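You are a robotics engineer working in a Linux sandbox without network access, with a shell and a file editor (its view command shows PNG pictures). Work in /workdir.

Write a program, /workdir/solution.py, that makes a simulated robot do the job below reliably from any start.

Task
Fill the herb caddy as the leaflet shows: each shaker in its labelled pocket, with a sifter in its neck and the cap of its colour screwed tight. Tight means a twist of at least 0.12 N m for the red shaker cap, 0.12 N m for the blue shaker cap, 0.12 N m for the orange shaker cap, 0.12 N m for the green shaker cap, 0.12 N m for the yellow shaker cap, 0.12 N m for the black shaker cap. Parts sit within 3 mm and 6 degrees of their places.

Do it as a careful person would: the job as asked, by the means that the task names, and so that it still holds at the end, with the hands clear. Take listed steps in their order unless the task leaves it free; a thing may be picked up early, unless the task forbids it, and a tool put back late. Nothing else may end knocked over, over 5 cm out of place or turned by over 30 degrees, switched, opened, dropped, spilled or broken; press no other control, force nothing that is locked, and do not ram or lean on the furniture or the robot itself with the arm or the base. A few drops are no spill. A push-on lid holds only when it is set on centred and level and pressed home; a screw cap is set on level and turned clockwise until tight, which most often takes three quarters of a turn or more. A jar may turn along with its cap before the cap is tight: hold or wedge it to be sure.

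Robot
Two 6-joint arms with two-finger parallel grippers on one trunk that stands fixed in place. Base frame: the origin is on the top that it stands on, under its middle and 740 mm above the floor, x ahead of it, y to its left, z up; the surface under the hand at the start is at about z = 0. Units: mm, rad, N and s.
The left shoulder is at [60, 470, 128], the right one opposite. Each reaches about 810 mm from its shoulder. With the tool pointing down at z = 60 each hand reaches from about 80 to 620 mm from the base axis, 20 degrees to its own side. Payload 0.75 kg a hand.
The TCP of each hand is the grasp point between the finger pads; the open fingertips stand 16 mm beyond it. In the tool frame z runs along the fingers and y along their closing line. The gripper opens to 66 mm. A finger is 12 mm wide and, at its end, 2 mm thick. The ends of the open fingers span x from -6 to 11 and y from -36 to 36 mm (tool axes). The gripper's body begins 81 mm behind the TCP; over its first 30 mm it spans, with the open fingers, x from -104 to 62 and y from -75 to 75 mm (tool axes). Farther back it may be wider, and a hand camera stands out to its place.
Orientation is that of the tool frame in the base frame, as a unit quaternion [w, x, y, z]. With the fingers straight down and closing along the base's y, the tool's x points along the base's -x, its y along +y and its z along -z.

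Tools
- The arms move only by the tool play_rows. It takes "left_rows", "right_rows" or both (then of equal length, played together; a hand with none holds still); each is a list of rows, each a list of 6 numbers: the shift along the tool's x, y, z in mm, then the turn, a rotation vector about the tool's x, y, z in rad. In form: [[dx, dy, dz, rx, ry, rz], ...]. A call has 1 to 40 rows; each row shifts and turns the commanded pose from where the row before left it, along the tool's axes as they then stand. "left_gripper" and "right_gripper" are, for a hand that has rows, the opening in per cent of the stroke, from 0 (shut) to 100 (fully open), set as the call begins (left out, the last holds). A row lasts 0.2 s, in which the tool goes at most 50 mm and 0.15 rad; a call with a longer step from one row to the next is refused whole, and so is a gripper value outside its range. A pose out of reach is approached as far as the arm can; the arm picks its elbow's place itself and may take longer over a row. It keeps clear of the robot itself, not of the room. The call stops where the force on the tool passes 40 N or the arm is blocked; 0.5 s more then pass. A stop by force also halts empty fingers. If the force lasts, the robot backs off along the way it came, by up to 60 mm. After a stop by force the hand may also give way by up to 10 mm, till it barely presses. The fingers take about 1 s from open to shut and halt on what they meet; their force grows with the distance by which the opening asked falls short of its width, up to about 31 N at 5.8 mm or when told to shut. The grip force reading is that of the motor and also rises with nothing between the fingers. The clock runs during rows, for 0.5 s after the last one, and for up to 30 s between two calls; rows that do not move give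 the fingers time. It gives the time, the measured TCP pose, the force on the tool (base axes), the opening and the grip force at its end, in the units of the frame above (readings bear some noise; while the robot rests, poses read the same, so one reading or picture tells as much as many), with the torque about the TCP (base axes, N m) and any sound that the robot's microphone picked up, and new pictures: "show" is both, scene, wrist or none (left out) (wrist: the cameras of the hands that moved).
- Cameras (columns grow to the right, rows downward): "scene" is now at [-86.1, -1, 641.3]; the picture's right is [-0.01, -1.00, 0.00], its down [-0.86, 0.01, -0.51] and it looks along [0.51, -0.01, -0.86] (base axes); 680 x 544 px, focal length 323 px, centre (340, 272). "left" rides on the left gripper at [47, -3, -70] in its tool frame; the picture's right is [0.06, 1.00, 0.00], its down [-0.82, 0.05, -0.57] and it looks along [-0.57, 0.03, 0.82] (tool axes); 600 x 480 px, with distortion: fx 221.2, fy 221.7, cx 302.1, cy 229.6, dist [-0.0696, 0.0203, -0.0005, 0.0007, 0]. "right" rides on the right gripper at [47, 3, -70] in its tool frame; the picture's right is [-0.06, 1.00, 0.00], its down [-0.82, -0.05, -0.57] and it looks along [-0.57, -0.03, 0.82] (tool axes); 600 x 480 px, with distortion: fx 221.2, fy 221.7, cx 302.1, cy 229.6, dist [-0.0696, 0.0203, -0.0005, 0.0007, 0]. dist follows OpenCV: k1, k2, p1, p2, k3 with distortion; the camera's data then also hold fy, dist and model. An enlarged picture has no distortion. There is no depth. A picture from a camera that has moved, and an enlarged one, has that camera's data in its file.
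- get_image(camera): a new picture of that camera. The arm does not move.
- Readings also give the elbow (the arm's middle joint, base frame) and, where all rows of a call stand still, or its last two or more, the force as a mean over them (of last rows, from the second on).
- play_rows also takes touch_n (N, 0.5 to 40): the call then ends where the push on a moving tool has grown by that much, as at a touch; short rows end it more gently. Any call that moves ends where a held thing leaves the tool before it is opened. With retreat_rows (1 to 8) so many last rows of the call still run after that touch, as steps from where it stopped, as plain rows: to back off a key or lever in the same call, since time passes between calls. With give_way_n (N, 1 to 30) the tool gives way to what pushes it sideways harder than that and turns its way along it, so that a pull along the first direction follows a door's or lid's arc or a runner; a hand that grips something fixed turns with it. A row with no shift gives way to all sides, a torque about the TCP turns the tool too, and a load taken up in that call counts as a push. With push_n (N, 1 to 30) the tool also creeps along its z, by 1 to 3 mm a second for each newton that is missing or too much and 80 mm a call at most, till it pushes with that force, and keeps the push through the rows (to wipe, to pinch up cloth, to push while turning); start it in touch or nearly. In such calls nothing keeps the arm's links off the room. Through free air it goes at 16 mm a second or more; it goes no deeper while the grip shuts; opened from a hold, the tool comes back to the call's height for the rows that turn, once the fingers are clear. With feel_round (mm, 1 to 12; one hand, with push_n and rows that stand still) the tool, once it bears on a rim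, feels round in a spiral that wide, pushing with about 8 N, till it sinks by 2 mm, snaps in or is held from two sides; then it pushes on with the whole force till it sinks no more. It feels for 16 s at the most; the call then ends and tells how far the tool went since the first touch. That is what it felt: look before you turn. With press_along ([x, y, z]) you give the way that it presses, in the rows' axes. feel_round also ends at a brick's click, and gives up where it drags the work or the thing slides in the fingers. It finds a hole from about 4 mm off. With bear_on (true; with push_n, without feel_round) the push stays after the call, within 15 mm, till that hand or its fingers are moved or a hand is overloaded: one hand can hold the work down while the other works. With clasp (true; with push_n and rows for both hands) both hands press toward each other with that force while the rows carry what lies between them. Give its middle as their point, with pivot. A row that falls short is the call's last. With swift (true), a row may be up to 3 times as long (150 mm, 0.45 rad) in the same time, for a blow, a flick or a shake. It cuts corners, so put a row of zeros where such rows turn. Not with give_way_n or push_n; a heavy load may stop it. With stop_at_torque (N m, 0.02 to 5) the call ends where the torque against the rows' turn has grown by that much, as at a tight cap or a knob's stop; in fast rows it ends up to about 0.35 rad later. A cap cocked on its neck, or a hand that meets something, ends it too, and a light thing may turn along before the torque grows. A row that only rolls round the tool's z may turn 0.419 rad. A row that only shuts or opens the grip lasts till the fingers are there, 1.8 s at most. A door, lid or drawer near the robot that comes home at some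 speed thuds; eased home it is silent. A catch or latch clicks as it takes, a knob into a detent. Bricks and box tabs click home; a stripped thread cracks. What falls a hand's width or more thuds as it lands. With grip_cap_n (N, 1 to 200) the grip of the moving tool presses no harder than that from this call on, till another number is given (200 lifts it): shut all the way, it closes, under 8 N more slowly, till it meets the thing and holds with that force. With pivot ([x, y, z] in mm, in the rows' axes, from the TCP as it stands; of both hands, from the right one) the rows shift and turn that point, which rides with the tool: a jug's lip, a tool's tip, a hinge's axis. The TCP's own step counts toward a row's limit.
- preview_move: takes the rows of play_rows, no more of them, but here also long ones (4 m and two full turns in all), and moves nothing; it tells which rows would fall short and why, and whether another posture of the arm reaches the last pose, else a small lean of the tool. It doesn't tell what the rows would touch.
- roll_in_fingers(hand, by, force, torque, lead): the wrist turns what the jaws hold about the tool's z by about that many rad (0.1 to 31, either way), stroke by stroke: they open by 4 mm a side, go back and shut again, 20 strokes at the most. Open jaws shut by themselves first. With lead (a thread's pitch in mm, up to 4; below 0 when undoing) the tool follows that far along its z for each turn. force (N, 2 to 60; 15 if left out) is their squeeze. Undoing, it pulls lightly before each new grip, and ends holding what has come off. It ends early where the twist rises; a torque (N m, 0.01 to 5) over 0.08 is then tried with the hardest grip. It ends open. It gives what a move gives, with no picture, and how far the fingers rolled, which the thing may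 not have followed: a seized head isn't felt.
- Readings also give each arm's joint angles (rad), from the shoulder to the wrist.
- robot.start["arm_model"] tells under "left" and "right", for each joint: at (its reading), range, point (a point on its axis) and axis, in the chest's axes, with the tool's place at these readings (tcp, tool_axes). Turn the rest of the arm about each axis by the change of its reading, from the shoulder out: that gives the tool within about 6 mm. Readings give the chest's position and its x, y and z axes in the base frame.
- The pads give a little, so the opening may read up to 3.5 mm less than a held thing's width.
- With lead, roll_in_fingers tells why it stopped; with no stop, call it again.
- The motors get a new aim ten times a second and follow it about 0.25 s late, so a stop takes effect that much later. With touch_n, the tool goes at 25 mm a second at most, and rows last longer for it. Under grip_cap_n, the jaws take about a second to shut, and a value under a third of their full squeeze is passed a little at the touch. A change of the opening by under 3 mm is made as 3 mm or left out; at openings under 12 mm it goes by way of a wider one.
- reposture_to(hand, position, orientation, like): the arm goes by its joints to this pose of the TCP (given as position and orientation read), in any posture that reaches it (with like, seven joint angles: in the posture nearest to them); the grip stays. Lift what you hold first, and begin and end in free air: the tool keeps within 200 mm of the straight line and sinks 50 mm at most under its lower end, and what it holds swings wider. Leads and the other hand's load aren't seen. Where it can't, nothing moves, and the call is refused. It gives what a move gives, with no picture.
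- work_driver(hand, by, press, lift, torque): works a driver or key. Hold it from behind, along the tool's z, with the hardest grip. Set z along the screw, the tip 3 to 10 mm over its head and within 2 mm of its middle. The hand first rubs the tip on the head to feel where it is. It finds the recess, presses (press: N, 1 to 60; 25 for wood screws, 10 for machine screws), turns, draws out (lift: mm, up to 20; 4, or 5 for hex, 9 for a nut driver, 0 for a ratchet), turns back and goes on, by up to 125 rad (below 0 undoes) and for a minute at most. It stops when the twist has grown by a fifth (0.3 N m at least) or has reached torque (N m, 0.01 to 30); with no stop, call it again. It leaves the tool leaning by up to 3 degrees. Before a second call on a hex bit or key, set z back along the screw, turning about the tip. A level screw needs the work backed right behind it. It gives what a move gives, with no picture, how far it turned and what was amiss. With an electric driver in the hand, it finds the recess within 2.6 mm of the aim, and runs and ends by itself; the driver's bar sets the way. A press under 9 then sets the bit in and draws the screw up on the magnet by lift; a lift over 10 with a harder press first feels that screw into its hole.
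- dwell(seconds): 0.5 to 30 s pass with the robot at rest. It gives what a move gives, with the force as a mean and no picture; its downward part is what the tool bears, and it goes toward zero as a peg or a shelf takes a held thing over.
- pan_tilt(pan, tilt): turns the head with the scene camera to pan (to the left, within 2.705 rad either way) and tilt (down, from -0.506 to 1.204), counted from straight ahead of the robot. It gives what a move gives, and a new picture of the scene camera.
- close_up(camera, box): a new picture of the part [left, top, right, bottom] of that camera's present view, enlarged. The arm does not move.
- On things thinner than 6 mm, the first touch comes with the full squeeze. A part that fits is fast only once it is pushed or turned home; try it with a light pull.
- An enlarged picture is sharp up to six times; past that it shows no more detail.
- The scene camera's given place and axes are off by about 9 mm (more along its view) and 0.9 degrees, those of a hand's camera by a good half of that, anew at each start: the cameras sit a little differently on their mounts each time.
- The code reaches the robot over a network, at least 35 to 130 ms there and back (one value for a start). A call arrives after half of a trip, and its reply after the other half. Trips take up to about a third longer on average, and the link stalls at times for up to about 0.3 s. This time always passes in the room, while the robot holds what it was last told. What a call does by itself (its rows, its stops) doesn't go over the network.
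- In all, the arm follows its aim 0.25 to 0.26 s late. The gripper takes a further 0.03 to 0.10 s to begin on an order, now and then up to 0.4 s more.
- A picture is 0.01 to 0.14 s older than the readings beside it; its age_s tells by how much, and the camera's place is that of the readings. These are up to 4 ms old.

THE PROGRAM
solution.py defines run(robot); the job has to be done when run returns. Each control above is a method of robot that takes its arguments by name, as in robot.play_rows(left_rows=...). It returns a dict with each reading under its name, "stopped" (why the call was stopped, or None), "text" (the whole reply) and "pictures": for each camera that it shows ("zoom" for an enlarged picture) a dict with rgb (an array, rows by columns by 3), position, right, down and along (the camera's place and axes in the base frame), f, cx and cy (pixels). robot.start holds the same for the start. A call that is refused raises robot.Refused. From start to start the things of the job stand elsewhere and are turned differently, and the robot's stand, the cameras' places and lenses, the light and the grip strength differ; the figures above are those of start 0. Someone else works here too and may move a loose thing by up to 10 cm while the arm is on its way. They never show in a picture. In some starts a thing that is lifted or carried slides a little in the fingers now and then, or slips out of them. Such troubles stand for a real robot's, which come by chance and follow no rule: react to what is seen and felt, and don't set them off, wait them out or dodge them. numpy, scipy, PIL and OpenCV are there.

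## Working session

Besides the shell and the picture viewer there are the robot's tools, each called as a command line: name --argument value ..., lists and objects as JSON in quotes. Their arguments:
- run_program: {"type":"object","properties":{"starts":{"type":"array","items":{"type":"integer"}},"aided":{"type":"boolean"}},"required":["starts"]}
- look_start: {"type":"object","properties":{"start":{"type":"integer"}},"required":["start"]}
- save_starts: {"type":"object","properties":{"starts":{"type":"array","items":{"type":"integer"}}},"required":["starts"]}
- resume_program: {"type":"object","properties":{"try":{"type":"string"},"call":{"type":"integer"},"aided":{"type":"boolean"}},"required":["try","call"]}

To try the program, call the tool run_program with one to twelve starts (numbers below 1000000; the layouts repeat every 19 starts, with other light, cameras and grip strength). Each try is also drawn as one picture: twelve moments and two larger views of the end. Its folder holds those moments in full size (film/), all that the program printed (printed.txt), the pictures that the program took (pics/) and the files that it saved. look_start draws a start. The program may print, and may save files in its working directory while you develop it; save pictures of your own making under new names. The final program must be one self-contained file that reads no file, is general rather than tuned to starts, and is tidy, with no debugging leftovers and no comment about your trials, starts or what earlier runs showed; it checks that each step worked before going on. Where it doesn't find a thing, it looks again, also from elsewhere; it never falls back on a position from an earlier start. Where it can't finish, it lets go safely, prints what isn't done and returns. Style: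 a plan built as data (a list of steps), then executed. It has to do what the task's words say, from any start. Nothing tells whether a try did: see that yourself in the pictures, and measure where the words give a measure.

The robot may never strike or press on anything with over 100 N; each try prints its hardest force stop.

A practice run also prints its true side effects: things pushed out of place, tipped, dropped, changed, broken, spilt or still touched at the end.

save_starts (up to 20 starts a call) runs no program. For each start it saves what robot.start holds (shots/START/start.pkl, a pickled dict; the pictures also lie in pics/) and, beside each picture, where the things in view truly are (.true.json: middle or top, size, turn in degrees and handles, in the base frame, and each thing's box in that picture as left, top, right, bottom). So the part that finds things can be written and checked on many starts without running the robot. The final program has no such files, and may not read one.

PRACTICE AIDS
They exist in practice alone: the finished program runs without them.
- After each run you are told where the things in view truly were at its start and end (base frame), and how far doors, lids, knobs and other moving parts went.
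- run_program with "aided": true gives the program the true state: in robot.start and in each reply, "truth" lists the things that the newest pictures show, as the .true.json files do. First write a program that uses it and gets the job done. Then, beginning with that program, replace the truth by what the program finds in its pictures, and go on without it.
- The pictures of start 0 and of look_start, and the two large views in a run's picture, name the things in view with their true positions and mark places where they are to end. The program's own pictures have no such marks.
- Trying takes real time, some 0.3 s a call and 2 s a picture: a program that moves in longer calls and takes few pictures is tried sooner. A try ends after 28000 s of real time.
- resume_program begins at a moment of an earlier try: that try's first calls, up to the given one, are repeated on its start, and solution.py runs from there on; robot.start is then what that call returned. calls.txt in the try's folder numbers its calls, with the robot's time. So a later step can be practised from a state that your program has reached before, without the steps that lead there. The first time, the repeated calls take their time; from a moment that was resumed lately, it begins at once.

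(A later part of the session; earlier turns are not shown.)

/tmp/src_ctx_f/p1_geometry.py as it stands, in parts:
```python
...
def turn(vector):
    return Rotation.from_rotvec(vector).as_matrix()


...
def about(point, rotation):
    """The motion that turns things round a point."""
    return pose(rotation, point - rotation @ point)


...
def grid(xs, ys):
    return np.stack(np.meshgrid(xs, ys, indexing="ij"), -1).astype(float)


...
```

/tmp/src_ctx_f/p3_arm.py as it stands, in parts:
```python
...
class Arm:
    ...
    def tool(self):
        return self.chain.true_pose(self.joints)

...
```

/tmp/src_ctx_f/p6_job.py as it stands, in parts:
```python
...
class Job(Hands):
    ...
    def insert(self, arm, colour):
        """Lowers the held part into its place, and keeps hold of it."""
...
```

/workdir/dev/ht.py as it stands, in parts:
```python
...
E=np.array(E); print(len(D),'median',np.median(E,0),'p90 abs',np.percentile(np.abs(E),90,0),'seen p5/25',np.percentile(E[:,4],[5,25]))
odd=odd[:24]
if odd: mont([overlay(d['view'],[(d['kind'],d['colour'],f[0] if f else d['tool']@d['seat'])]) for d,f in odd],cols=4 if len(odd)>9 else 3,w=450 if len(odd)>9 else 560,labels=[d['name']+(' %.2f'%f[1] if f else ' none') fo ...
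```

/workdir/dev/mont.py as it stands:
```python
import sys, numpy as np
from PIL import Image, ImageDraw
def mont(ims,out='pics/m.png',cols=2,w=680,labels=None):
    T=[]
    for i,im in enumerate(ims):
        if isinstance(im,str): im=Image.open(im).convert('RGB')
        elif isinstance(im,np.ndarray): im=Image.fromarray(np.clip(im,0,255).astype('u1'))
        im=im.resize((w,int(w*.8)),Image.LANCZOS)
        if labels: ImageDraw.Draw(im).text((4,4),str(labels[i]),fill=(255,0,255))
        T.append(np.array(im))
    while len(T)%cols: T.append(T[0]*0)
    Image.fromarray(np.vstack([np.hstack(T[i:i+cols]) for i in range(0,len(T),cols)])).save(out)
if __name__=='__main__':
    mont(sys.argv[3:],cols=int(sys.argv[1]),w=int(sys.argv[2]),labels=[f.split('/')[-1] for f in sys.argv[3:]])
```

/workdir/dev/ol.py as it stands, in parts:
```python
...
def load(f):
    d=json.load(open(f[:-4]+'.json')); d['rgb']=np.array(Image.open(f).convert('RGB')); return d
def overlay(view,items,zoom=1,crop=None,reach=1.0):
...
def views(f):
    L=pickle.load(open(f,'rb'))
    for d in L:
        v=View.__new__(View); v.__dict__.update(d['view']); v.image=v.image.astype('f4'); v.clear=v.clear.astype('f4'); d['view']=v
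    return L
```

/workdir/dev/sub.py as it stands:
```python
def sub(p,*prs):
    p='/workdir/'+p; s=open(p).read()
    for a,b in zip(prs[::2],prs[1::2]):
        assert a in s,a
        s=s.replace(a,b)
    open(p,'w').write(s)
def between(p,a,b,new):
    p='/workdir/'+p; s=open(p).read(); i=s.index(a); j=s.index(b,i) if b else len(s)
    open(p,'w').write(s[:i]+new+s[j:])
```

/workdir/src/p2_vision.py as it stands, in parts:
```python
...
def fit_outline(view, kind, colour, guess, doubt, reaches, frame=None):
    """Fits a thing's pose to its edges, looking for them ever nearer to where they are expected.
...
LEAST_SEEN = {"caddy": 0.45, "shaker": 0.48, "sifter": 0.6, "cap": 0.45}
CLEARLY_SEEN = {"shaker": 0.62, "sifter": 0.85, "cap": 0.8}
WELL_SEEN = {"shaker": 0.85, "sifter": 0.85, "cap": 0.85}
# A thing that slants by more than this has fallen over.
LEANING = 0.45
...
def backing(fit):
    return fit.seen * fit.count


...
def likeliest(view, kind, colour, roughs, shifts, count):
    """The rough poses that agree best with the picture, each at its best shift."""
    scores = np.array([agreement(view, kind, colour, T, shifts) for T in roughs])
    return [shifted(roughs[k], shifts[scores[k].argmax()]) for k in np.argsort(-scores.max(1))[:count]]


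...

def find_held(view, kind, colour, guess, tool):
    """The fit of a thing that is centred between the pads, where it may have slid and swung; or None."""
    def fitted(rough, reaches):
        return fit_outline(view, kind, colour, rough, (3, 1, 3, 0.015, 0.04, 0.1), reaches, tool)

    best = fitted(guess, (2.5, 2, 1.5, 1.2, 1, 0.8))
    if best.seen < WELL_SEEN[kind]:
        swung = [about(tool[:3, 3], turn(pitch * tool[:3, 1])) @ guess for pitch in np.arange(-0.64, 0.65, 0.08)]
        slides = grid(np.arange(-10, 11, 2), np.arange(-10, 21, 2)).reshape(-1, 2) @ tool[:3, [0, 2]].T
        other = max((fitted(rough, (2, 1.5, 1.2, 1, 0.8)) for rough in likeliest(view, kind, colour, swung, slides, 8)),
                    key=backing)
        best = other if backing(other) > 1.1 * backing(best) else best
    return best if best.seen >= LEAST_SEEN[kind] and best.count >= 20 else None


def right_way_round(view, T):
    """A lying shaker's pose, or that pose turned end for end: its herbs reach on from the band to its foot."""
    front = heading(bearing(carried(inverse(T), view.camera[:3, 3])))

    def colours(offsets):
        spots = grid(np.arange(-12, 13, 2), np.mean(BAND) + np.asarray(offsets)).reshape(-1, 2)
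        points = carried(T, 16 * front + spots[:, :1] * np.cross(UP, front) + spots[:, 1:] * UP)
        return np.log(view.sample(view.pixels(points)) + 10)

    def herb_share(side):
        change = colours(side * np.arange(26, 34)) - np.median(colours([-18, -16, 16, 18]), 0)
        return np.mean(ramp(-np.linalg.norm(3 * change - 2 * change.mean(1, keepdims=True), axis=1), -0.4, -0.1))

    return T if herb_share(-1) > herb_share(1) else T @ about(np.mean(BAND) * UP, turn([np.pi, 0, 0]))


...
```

View /workdir/pics/m.png

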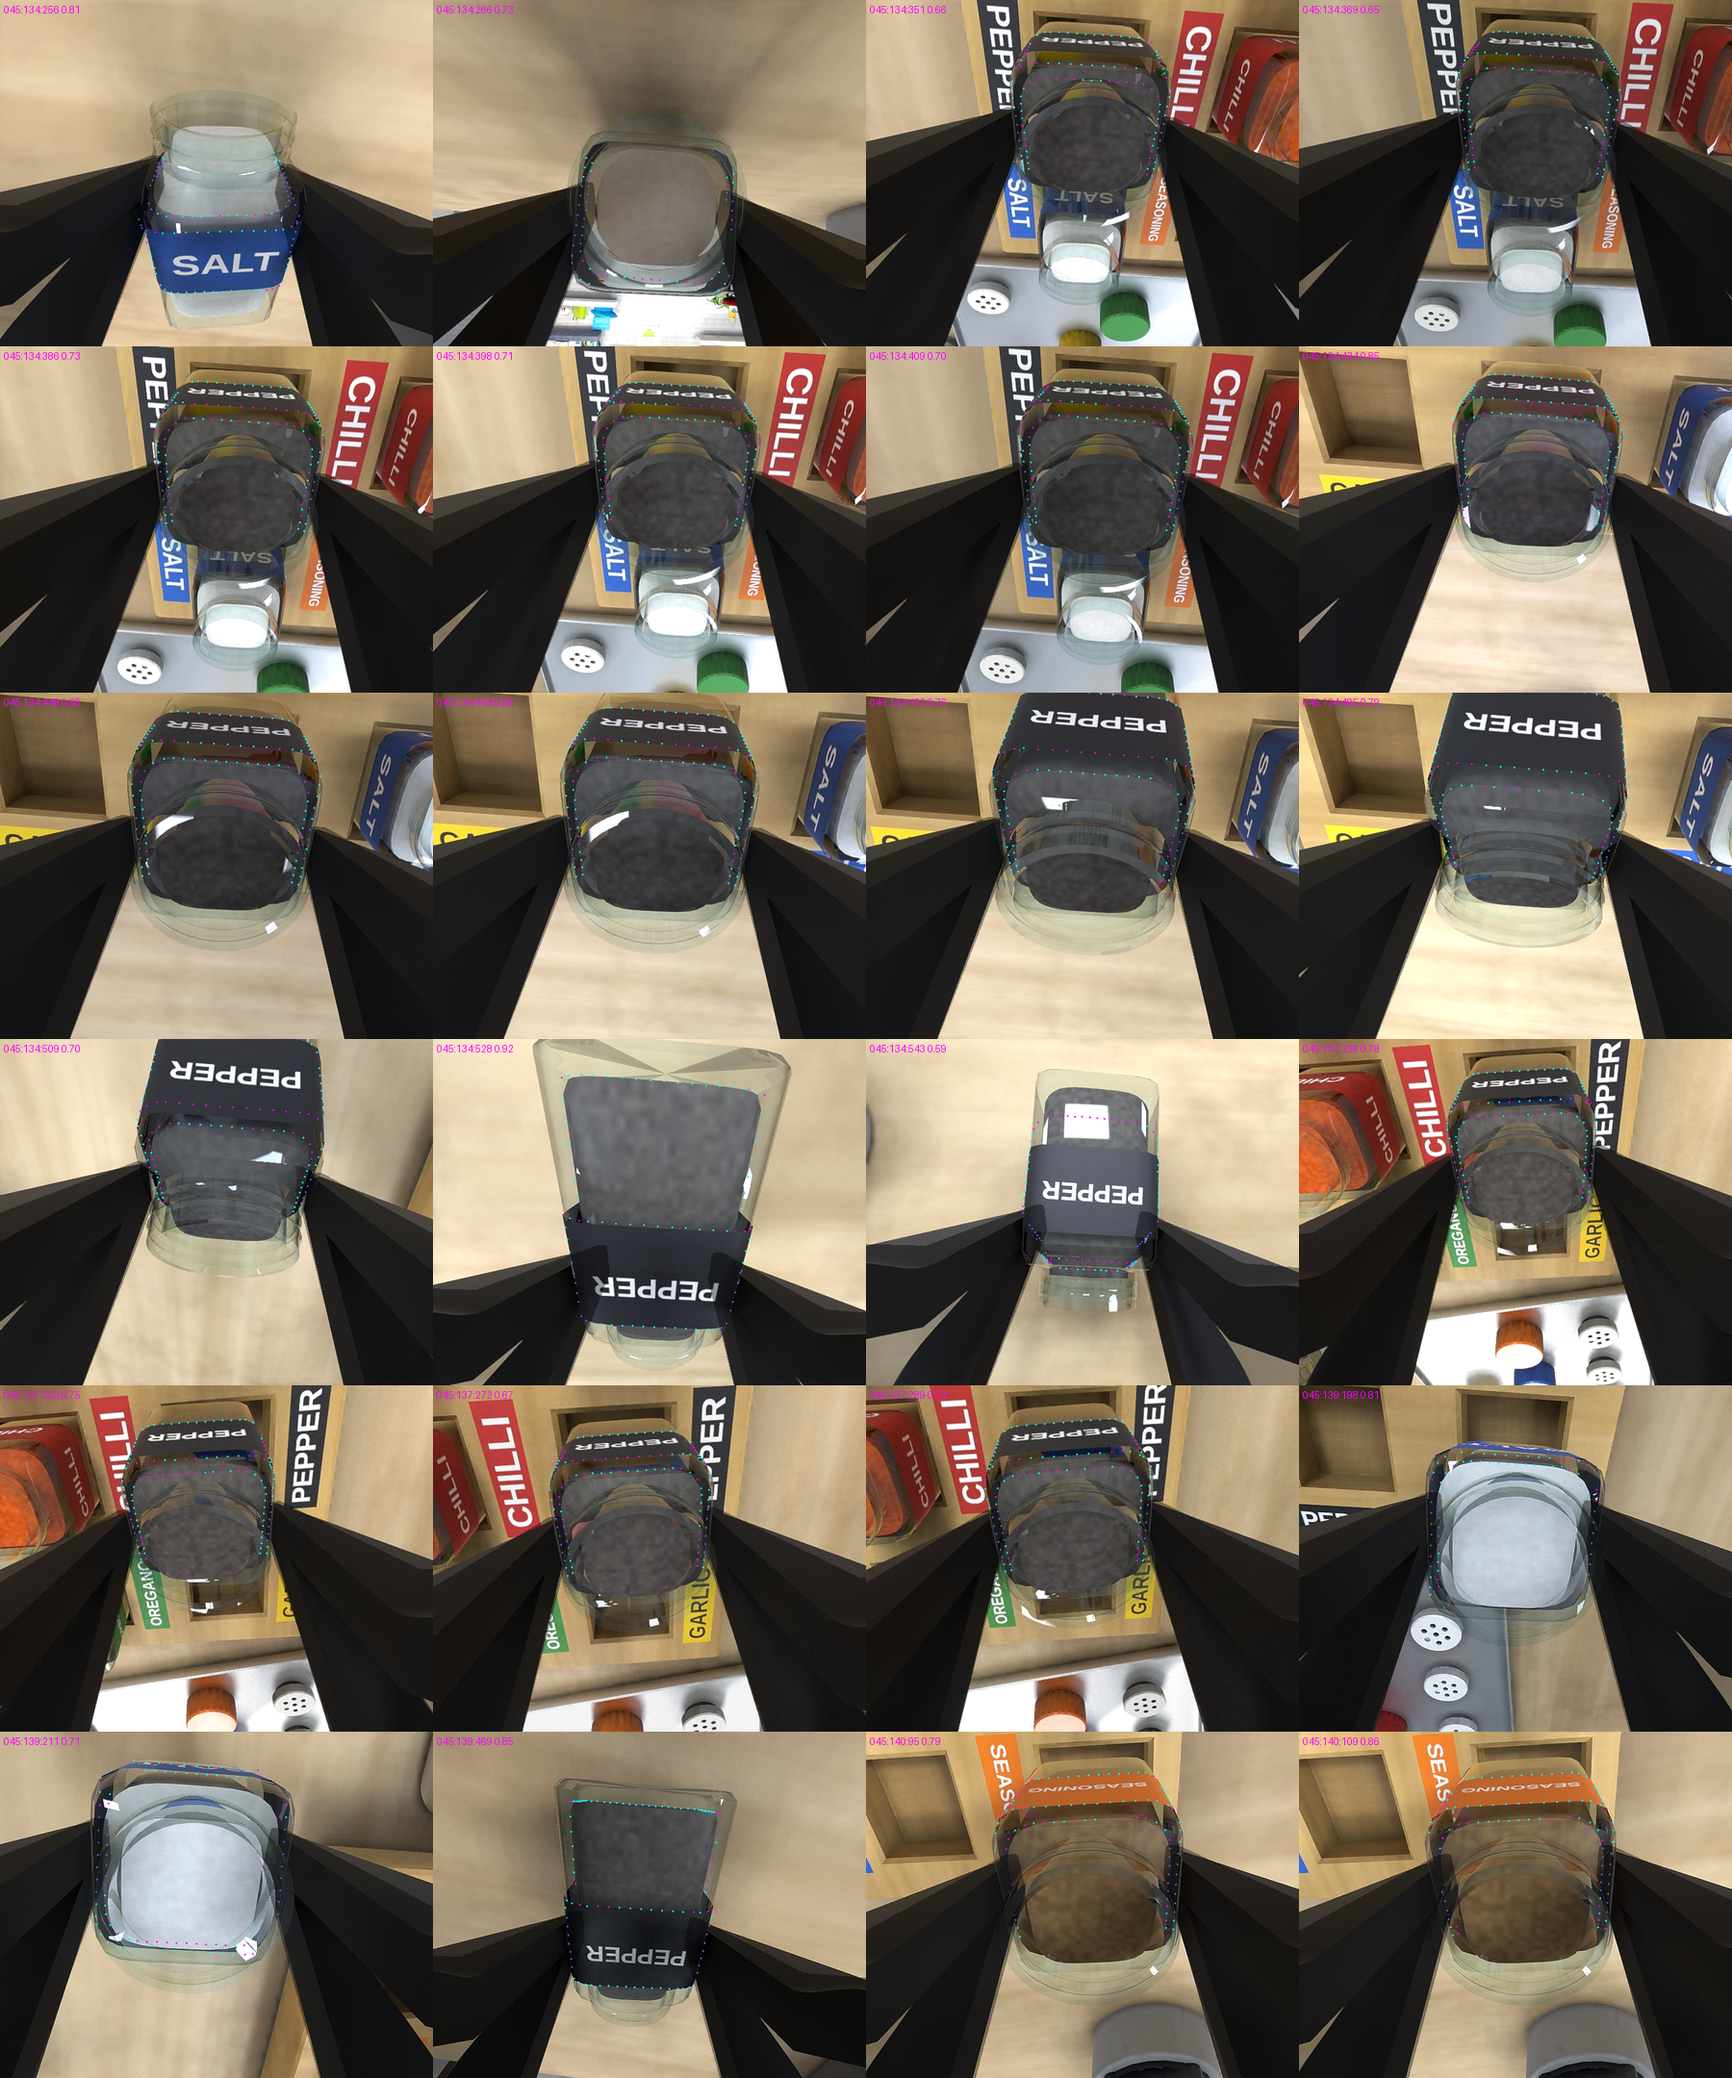

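```bash
cd /workdir && python3 - <<'E'
import sys; sys.path.insert(0,'dev')
from sub import *
between('src/p2_vision.py','def find_held(','def right_way_round(','''def find_held(view, kind, colour, guess, tool):
    """The fit of a thing that is centred between the pads, where it may have slid and swung; or None."""
    best = fit_outline(view, kind, colour, guess, (2, 1, 2, 0.015, 0.02, 0.1), (3, 2.5, 2, 1.5, 1.2, 1, 0.8), tool)
    swung = [about(tool[:3, 3], turn(pitch * tool[:3, 1])) @ guess for pitch in np.arange(-0.64, 0.65, 0.08)]
    slides = grid(np.arange(-10, 11, 2), np.arange(-10, 21, 2)).reshape(-1, 2) @ tool[:3, [0, 2]].T
    other = max((fit_outline(view, kind, colour, rough, (3, 1, 3, 0.015, 0.05, 0.1), (2, 1.5, 1.2, 1, 0.8), tool)
                 for rough in likeliest(view, kind, colour, swung, slides, 8)), key=backing)
    best = other if backing(other) > 1.2 * backing(best) else best
    return best if best.seen >= LEAST_SEEN[kind] and best.count >= 20 else None


''')
sub('src/p2_vision.py','''WELL_SEEN = {"shaker": 0.85, "sifter": 0.85, "cap": 0.85}\n''','')
E
sed -i "s/odd=odd\[:24\]/odd=odd[-16:]/" dev/ht.py
python3 dev/ht.py shaker 040 041 045| grep -v '^045:13[47]'; cp pics/m.png pics/m1.png; python3 dev/ht.py sifter 040 041 045; cp pics/m.png pics/m2.png;  python3 dev/ht.py cap 040 041 045
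```

```text
040:112:203 black new [ 3.2   0.02 57.76] p1 s0.60 n45 old [ 3.1  0.1 57.6] p1 [('0.63', '47')]
040:113:107 red new [-21.49   0.05  56.24] p23 s0.71 n40 old [ 0.6 -0.3 57.7] p2 [('0.70', '55')]
040:118:73 orange new [ 2.92 -0.32 58.79] p0 s0.62 n50 old [ 2.5 -0.2 59.2] p1 [('0.68', '56')]
040:118:206 black new [ 3.47 -0.22 58.8 ] p-1 s0.57 n45 old [ 3.  -0.6 60.2] p0 [('0.55', '45')]
040:118:222 black new [ 3.   -0.54 58.92] p0 s0.65 n53 old [ 2.7 -0.5 62.2] p-1 [('0.52', '44')]
040:118:235 black new [ 3.6  -0.21 57.53] p-0 s0.62 n50 old [ 2.7 -0.6 63.2] p-1 [('0.59', '51')]
040:121:263 black NONE [('0.65', '44')] [39.7  0.7 40.5]
040:121:299 black new [ 1.84 -0.47 58.77] p1 s0.60 n49 old [ 1.8 -0.7 58.9] p1 [('0.63', '52')]
041:122:225 black new [ 3.93 -0.41 61.27] p-3 s0.72 n59 old [ 3.8 -0.1 57.8] p-2 [('0.70', '56')]
041:123:226 black new [ 5.7  -0.38 58.72] p-1 s0.61 n49 old [ 4.2 -0.4 60.1] p1 [('0.61', '49')]
045:139:198 blue new [-17.06  -0.21  54.76] p21 s0.71 n39 old [-7.5 -9.1 58. ] p10 [('0.73', '35')]
045:139:211 blue new [-20.1    0.28  53.92] p24 s0.75 n41 old [ -7.3 -12.3  58.3] p10 [('0.68', '28')]
045:139:469 black new [47.17  0.34 12.91] p-90 s0.84 n74 old [51.6  1.   5.4] p-94 [('0.65', '58')]
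045:140:83 orange new [ 3.29  0.63 58.73] p-0 s0.79 n61 old [ 2.9  1.4 61.4] p-1 [('0.84', '65')]
045:140:95 orange new [ 3.41  0.17 57.77] p0 s0.74 n58 old [ 3.   1.2 61.2] p-1 [('0.75', '58')]
045:140:109 orange new [ 3.42  0.4  57.78] p0 s0.80 n61 old [ 2.9  1.4 62.5] p-1 [('0.74', '59')]
045:140:145 orange new [ 3.38  0.81 58.17] p-0 s0.80 n60 old [ 2.9  1.4 61.7] p-1 [('0.81', '63')]
045:140:154 orange new [ 3.58 -0.33 57.37] p-0 s0.81 n64 old [ 3.   1.2 61.4] p-1 [('0.79', '63')]
045:140:167 orange new [ 3.6   0.14 57.87] p-0 s0.73 n58 old [ 3.   1.5 62.2] p-1 [('0.76', '61')]
045:140:176 orange new [ 3.53  0.31 57.87] p-0 s0.77 n61 old [ 3.1  1.6 61.6] p-1 [('0.76', '59')]
045:140:190 orange new [ 3.59  0.02 57.46] p-0 s0.78 n62 old [ 3.1  1.5 61.5] p-1 [('0.77', '60')]
045:140:301 green new [12.86 -0.24 57.17] p-10 s0.74 n58 old [-0.9 -1.3 61.2] p2 [('0.52', '44')]
045:140:312 green new [12.86 -0.54 57.26] p-10 s0.74 n58 old [-1.5  0.2 60.6] p3 [('0.54', '44')]
045:140:325 green new [17.98 -0.36 55.07] p-16 s0.74 n59 old [-1.5  0.2 60.6] p3 []
045:140:338 green new [17.96 -0.35 55.07] p-16 s0.85 n68 old [-2.7  0.3 63.3] p2 [('0.48', '40')]
045:141:221 black new [ 3.45 -0.83 56.55] p-2 s0.64 n52 old [-4.6 -1.7 63.4] p2 [('0.54', '49')]
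045:141:232 black new [ 5.53 -0.95 56.72] p-3 s0.61 n49 old [-4.6 -1.7 63.4] p2 []
045:141:246 black new [11.4  -0.91 55.66] p-13 s0.71 n58 old [-6.8 -0.2 62.6] p3 [('0.49', '42')]
045:141:259 black new [13.51 -0.47 55.36] p-15 s0.67 n56 old [-8.2  3.2 62.5] p5 [('0.48', '43')]
045:141:270 black new [13.52 -0.58 54.1 ] p-15 s0.73 n59 old [-8.8  3.9 63.5] p5 [('0.49', '43')]
045:141:281 black new [13.64 -0.78 54.42] p-15 s0.70 n57 old [-9.1  4.3 63.4] p6 [('0.51', '46')]
045:141:296 black new [13.62 -0.49 56.01] p-16 s0.75 n62 old [-3.3 -5.6 58.4] p-1 [('0.48', '44')]
045:141:321 black new [16.73  0.01 52.93] p-19 s0.70 n54 old [-2.1 -6.2 58.4] p-2 [('0.49', '41')]
045:141:341 black new [ 5.15 -0.36 59.35] p-2 s0.69 n58 old [ 3.3 -0.2 61.1] p1 [('0.69', '58')]
286 median [ 0.01  0.02 -0.05 -0.04  0.79  0.79  0.25] p90 abs [1.15 0.81 3.51 2.66 0.89 0.89 0.28] seen p5/25 [0.65 0.73]
040:118:414 None new [ 2.87  0.06 22.29] p1 s0.99 n92 old [ 3.7 -0.1 22.2] p-2 [('1.00', '92')]
045:134:800 None new [ 5.12 -0.02  1.6 ] p143 s0.72 n50 old [-3.4 -0.  10.3] p128 [('0.87', '66')]
045:134:810 None NONE [('0.95', '89')] [-5.5 -0.2 23.1]
045:139:657 None new [ 4.47 -0.13 21.59] p-0 s0.99 n91 old [ 2.1  0.1 24.7] p1 [('0.99', '91')]
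045:141:571 None NONE [('0.89', '50')] [10.5 -1.1 26.7]
362 median [ 0.09 -0.01 -0.25 -0.04  0.99  0.99  0.21] p90 abs [0.77 0.31 1.15 1.25 1.   1.   0.23] seen p5/25 [0.94 0.98]
040:112:478 orange new [-0.46 -0.27 20.63] p1 s0.93 n70 old [ 0.8 -0.1 19.2] p-3 [('0.92', '70')]
040:112:489 orange new [ 0.   -0.21 20.6 ] p-1 s0.87 n67 old [ 1.1 -0.1 19.5] p-5 [('0.87', '66')]
040:112:535 red new [ 2.32 -0.08 18.54] p-4 s0.96 n75 old [ 0.4  0.  20.7] p1 [('0.92', '70')]
040:113:464 orange new [-0.21 -0.16 19.11] p1 s0.93 n70 old [ 1.6 -0.4 16.9] p-3 [('0.92', '69')]
040:113:824 yellow new [ 2.57 -0.12 19.53] p-4 s0.88 n67 old [ 0.8 -0.2 21.4] p1 [('0.92', '73')]
040:115:527 orange new [ 0.18 -0.06 21.25] p1 s0.96 n74 old [ 0.9 -0.1 20.7] p-4 [('1.00', '75')]
040:118:511 orange new [ 1.94 -0.24 19.1 ] p-3 s0.93 n69 old [ 0.6 -0.2 20.4] p2 [('0.85', '64')]
040:118:772 black new [-4.51 -0.23 22.55] p8 s0.64 n49 old [-1.3 -0.1 20.8] p3 [('0.59', '44')]
040:120:493 orange new [-0.67  0.16 20.25] p2 s0.92 n70 old [ 0.5  0.2 19.1] p-2 [('0.95', '69')]
040:120:809 yellow new [ 0.29 -0.1  18.48] p-4 s0.97 n72 old [-0.4  0.1 18.9] p2 [('0.90', '70')]
040:121:595 red new [ 0.9  -0.   19.99] p-4 s0.81 n61 old [ 0.4 -0.2 20.5] p0 [('0.72', '53')]
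041:123:529 red new [ 0.64 -0.02 19.18] p-4 s0.77 n58 old [-0.2 -0.1 19.8] p1 [('0.76', '56')]
041:123:785 yellow new [-0.13 -0.12 21.01] p1 s0.95 n72 old [ 1.7 -0.3 18.9] p-4 [('0.96', '74')]
041:124:533 red new [ 0.38 -0.04 18.49] p-4 s0.97 n72 old [-0.5 -0.1 18.9] p2 [('0.88', '68')]
041:125:730 black new [ 1.16 -0.92 38.3 ] p-19 s0.50 n50 old [ 0.2  0.6 18.8] p-1 [('0.51', '39')]
041:126:522 orange new [-1.84  0.13 20.63] p4 s0.81 n58 old [-1.5  0.1 20.3] p1 [('0.96', '72')]
041:126:808 yellow new [ 1.47 -0.1  19.78] p-4 s0.84 n64 old [ 0.8  0.  20.4] p1 [('0.84', '64')]
041:126:815 yellow new [ 1.25 -0.08 19.81] p-3 s0.92 n71 old [ 0.5  0.  20.5] p2 [('0.95', '71')]
041:127:488 orange new [ 1.81 -0.07 20.94] p-4 s0.88 n66 old [ 1.  -0.  21.7] p2 [('0.87', '68')]
041:127:497 orange new [ 1.27 -0.03 21.25] p-2 s0.97 n73 old [ 0.7 -0.  21.6] p2 [('0.96', '72')]
041:127:546 red new [ 1.3  -0.12 18.98] p-4 s0.99 n73 old [ 0.5 -0.1 19.9] p0 [('0.92', '68')]
041:129:730 black new [-3.81  0.15 22.01] p7 s0.69 n49 old [-1.5  0.1 20.4] p2 [('0.71', '53')]
041:130:645 green new [-0.72  0.15 21.26] p-3 s0.96 n73 old [-1.3  0.  21.5] p2 [('0.94', '72')]
041:130:776 black new [-3.99  0.15 22.02] p6 s0.86 n67 old [-2.4  0.  20.7] p3 [('0.82', '62')]
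041:212:503 orange new [ 1.37  0.21 19.03] p-3 s0.93 n69 old [ 0.5  0.  19.8] p1 [('0.89', '68')]
045:133:526 red NONE [('0.76', '71')] [17.6 -0.3 17.7]
045:134:874 orange new [ 0.09  0.18 20.56] p1 s0.94 n68 old [ 0.2  0.3 20.7] p-3 [('0.92', '68')]
045:134:883 orange new [-0.04  0.23 20.84] p1 s0.96 n69 old [ 0.3  0.3 20.6] p-4 [('0.96', '73')]
045:137:661 orange new [ 2.16  0.07 19.97] p-4 s0.97 n75 old [ 1.3  0.2 20.6] p1 [('0.92', '71')]
045:137:922 black new [-4.03 -0.04 23.74] p1 s0.96 n76 old [ 0.9 -0.1 19.4] p-2 [('0.80', '60')]
045:138:883 blue new [ 2.34 -0.59 18.7 ] p-149 s0.52 n52 old [-3.9 -0.2 -2.4] p130 [('0.81', '87')]
045:138:893 blue new [  1.46  -0.24 -11.13] p163 s0.85 n74 old [-4.1 -0.  16. ] p39 [('0.89', '47')]
045:140:717 orange new [  1.76  -0.38 -10.28] p158 s0.85 n76 old [-2.4  1.1 15.8] p41 [('0.94', '51')]
405 median [-0.02 -0.01  0.03 -0.04  0.92  0.92  0.24] p90 abs [0.72 0.13 0.77 1.4  0.97 0.99 0.27] seen p5/25 [0.76 0.87]
```

```bash
cd /workdir && cat > dev/hv.py <<'E'
from ol import *
ims=[];lab=[]
for kind in('shaker','sifter','cap'):
    R=dict(pickle.load(open('/tmp/ht_%s.pkl'%kind,'rb')))
    for r in sorted({a[:3] for a in sys.argv[1:]}):
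        for d in views('/tmp/held_%s_%s.pkl'%(r,kind)):
            if d['name'] in sys.argv:
                f=R[d['name']][0]
                for T,l in((d['tool']@d['seat'],'old'),(f[0] if f else d['tool']@d['seat'],'new')):
                    ims.append(overlay(d['view'],[(d['kind'],d['colour'],T)])); lab.append(d['name']+' '+l)
mont(ims,cols=4,w=500,labels=lab)
E
python3 dev/hv.py 040:113:107 041:125:730 040:118:772 045:133:526 045:141:571 041:127:488 045:134:810 041:130:776
```

```text
(no output)
```

```bash
cd /workdir && ls -la pics/m.png && grep -n "def find_held" -A 11 src/p2_vision.py
```

```text
-rw-r--r-- 1 agent agent 2241598 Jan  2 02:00 pics/m.png
550:def find_held(view, kind, colour, guess, tool):
551-    """The fit of a thing that is centred between the pads, where it may have slid and swung; or None."""
552-    best = fit_outline(view, kind, colour, guess, (2, 1, 2, 0.015, 0.02, 0.1), (3, 2.5, 2, 1.5, 1.2, 1, 0.8), tool)
553-    swung = [about(tool[:3, 3], turn(pitch * tool[:3, 1])) @ guess for pitch in np.arange(-0.64, 0.65, 0.08)]
554-    slides = grid(np.arange(-10, 11, 2), np.arange(-10, 21, 2)).reshape(-1, 2) @ tool[:3, [0, 2]].T
555-    other = max((fit_outline(view, kind, colour, rough, (3, 1, 3, 0.015, 0.05, 0.1), (2, 1.5, 1.2, 1, 0.8), tool)
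556-                 for rough in likeliest(view, kind, colour, swung, slides, 8)), key=backing)
557-    best = other if backing(other) > 1.2 * backing(best) else best
558-    return best if best.seen >= LEAST_SEEN[kind] and best.count >= 20 else None
559-
560-
561-def right_way_round(view, T):
```

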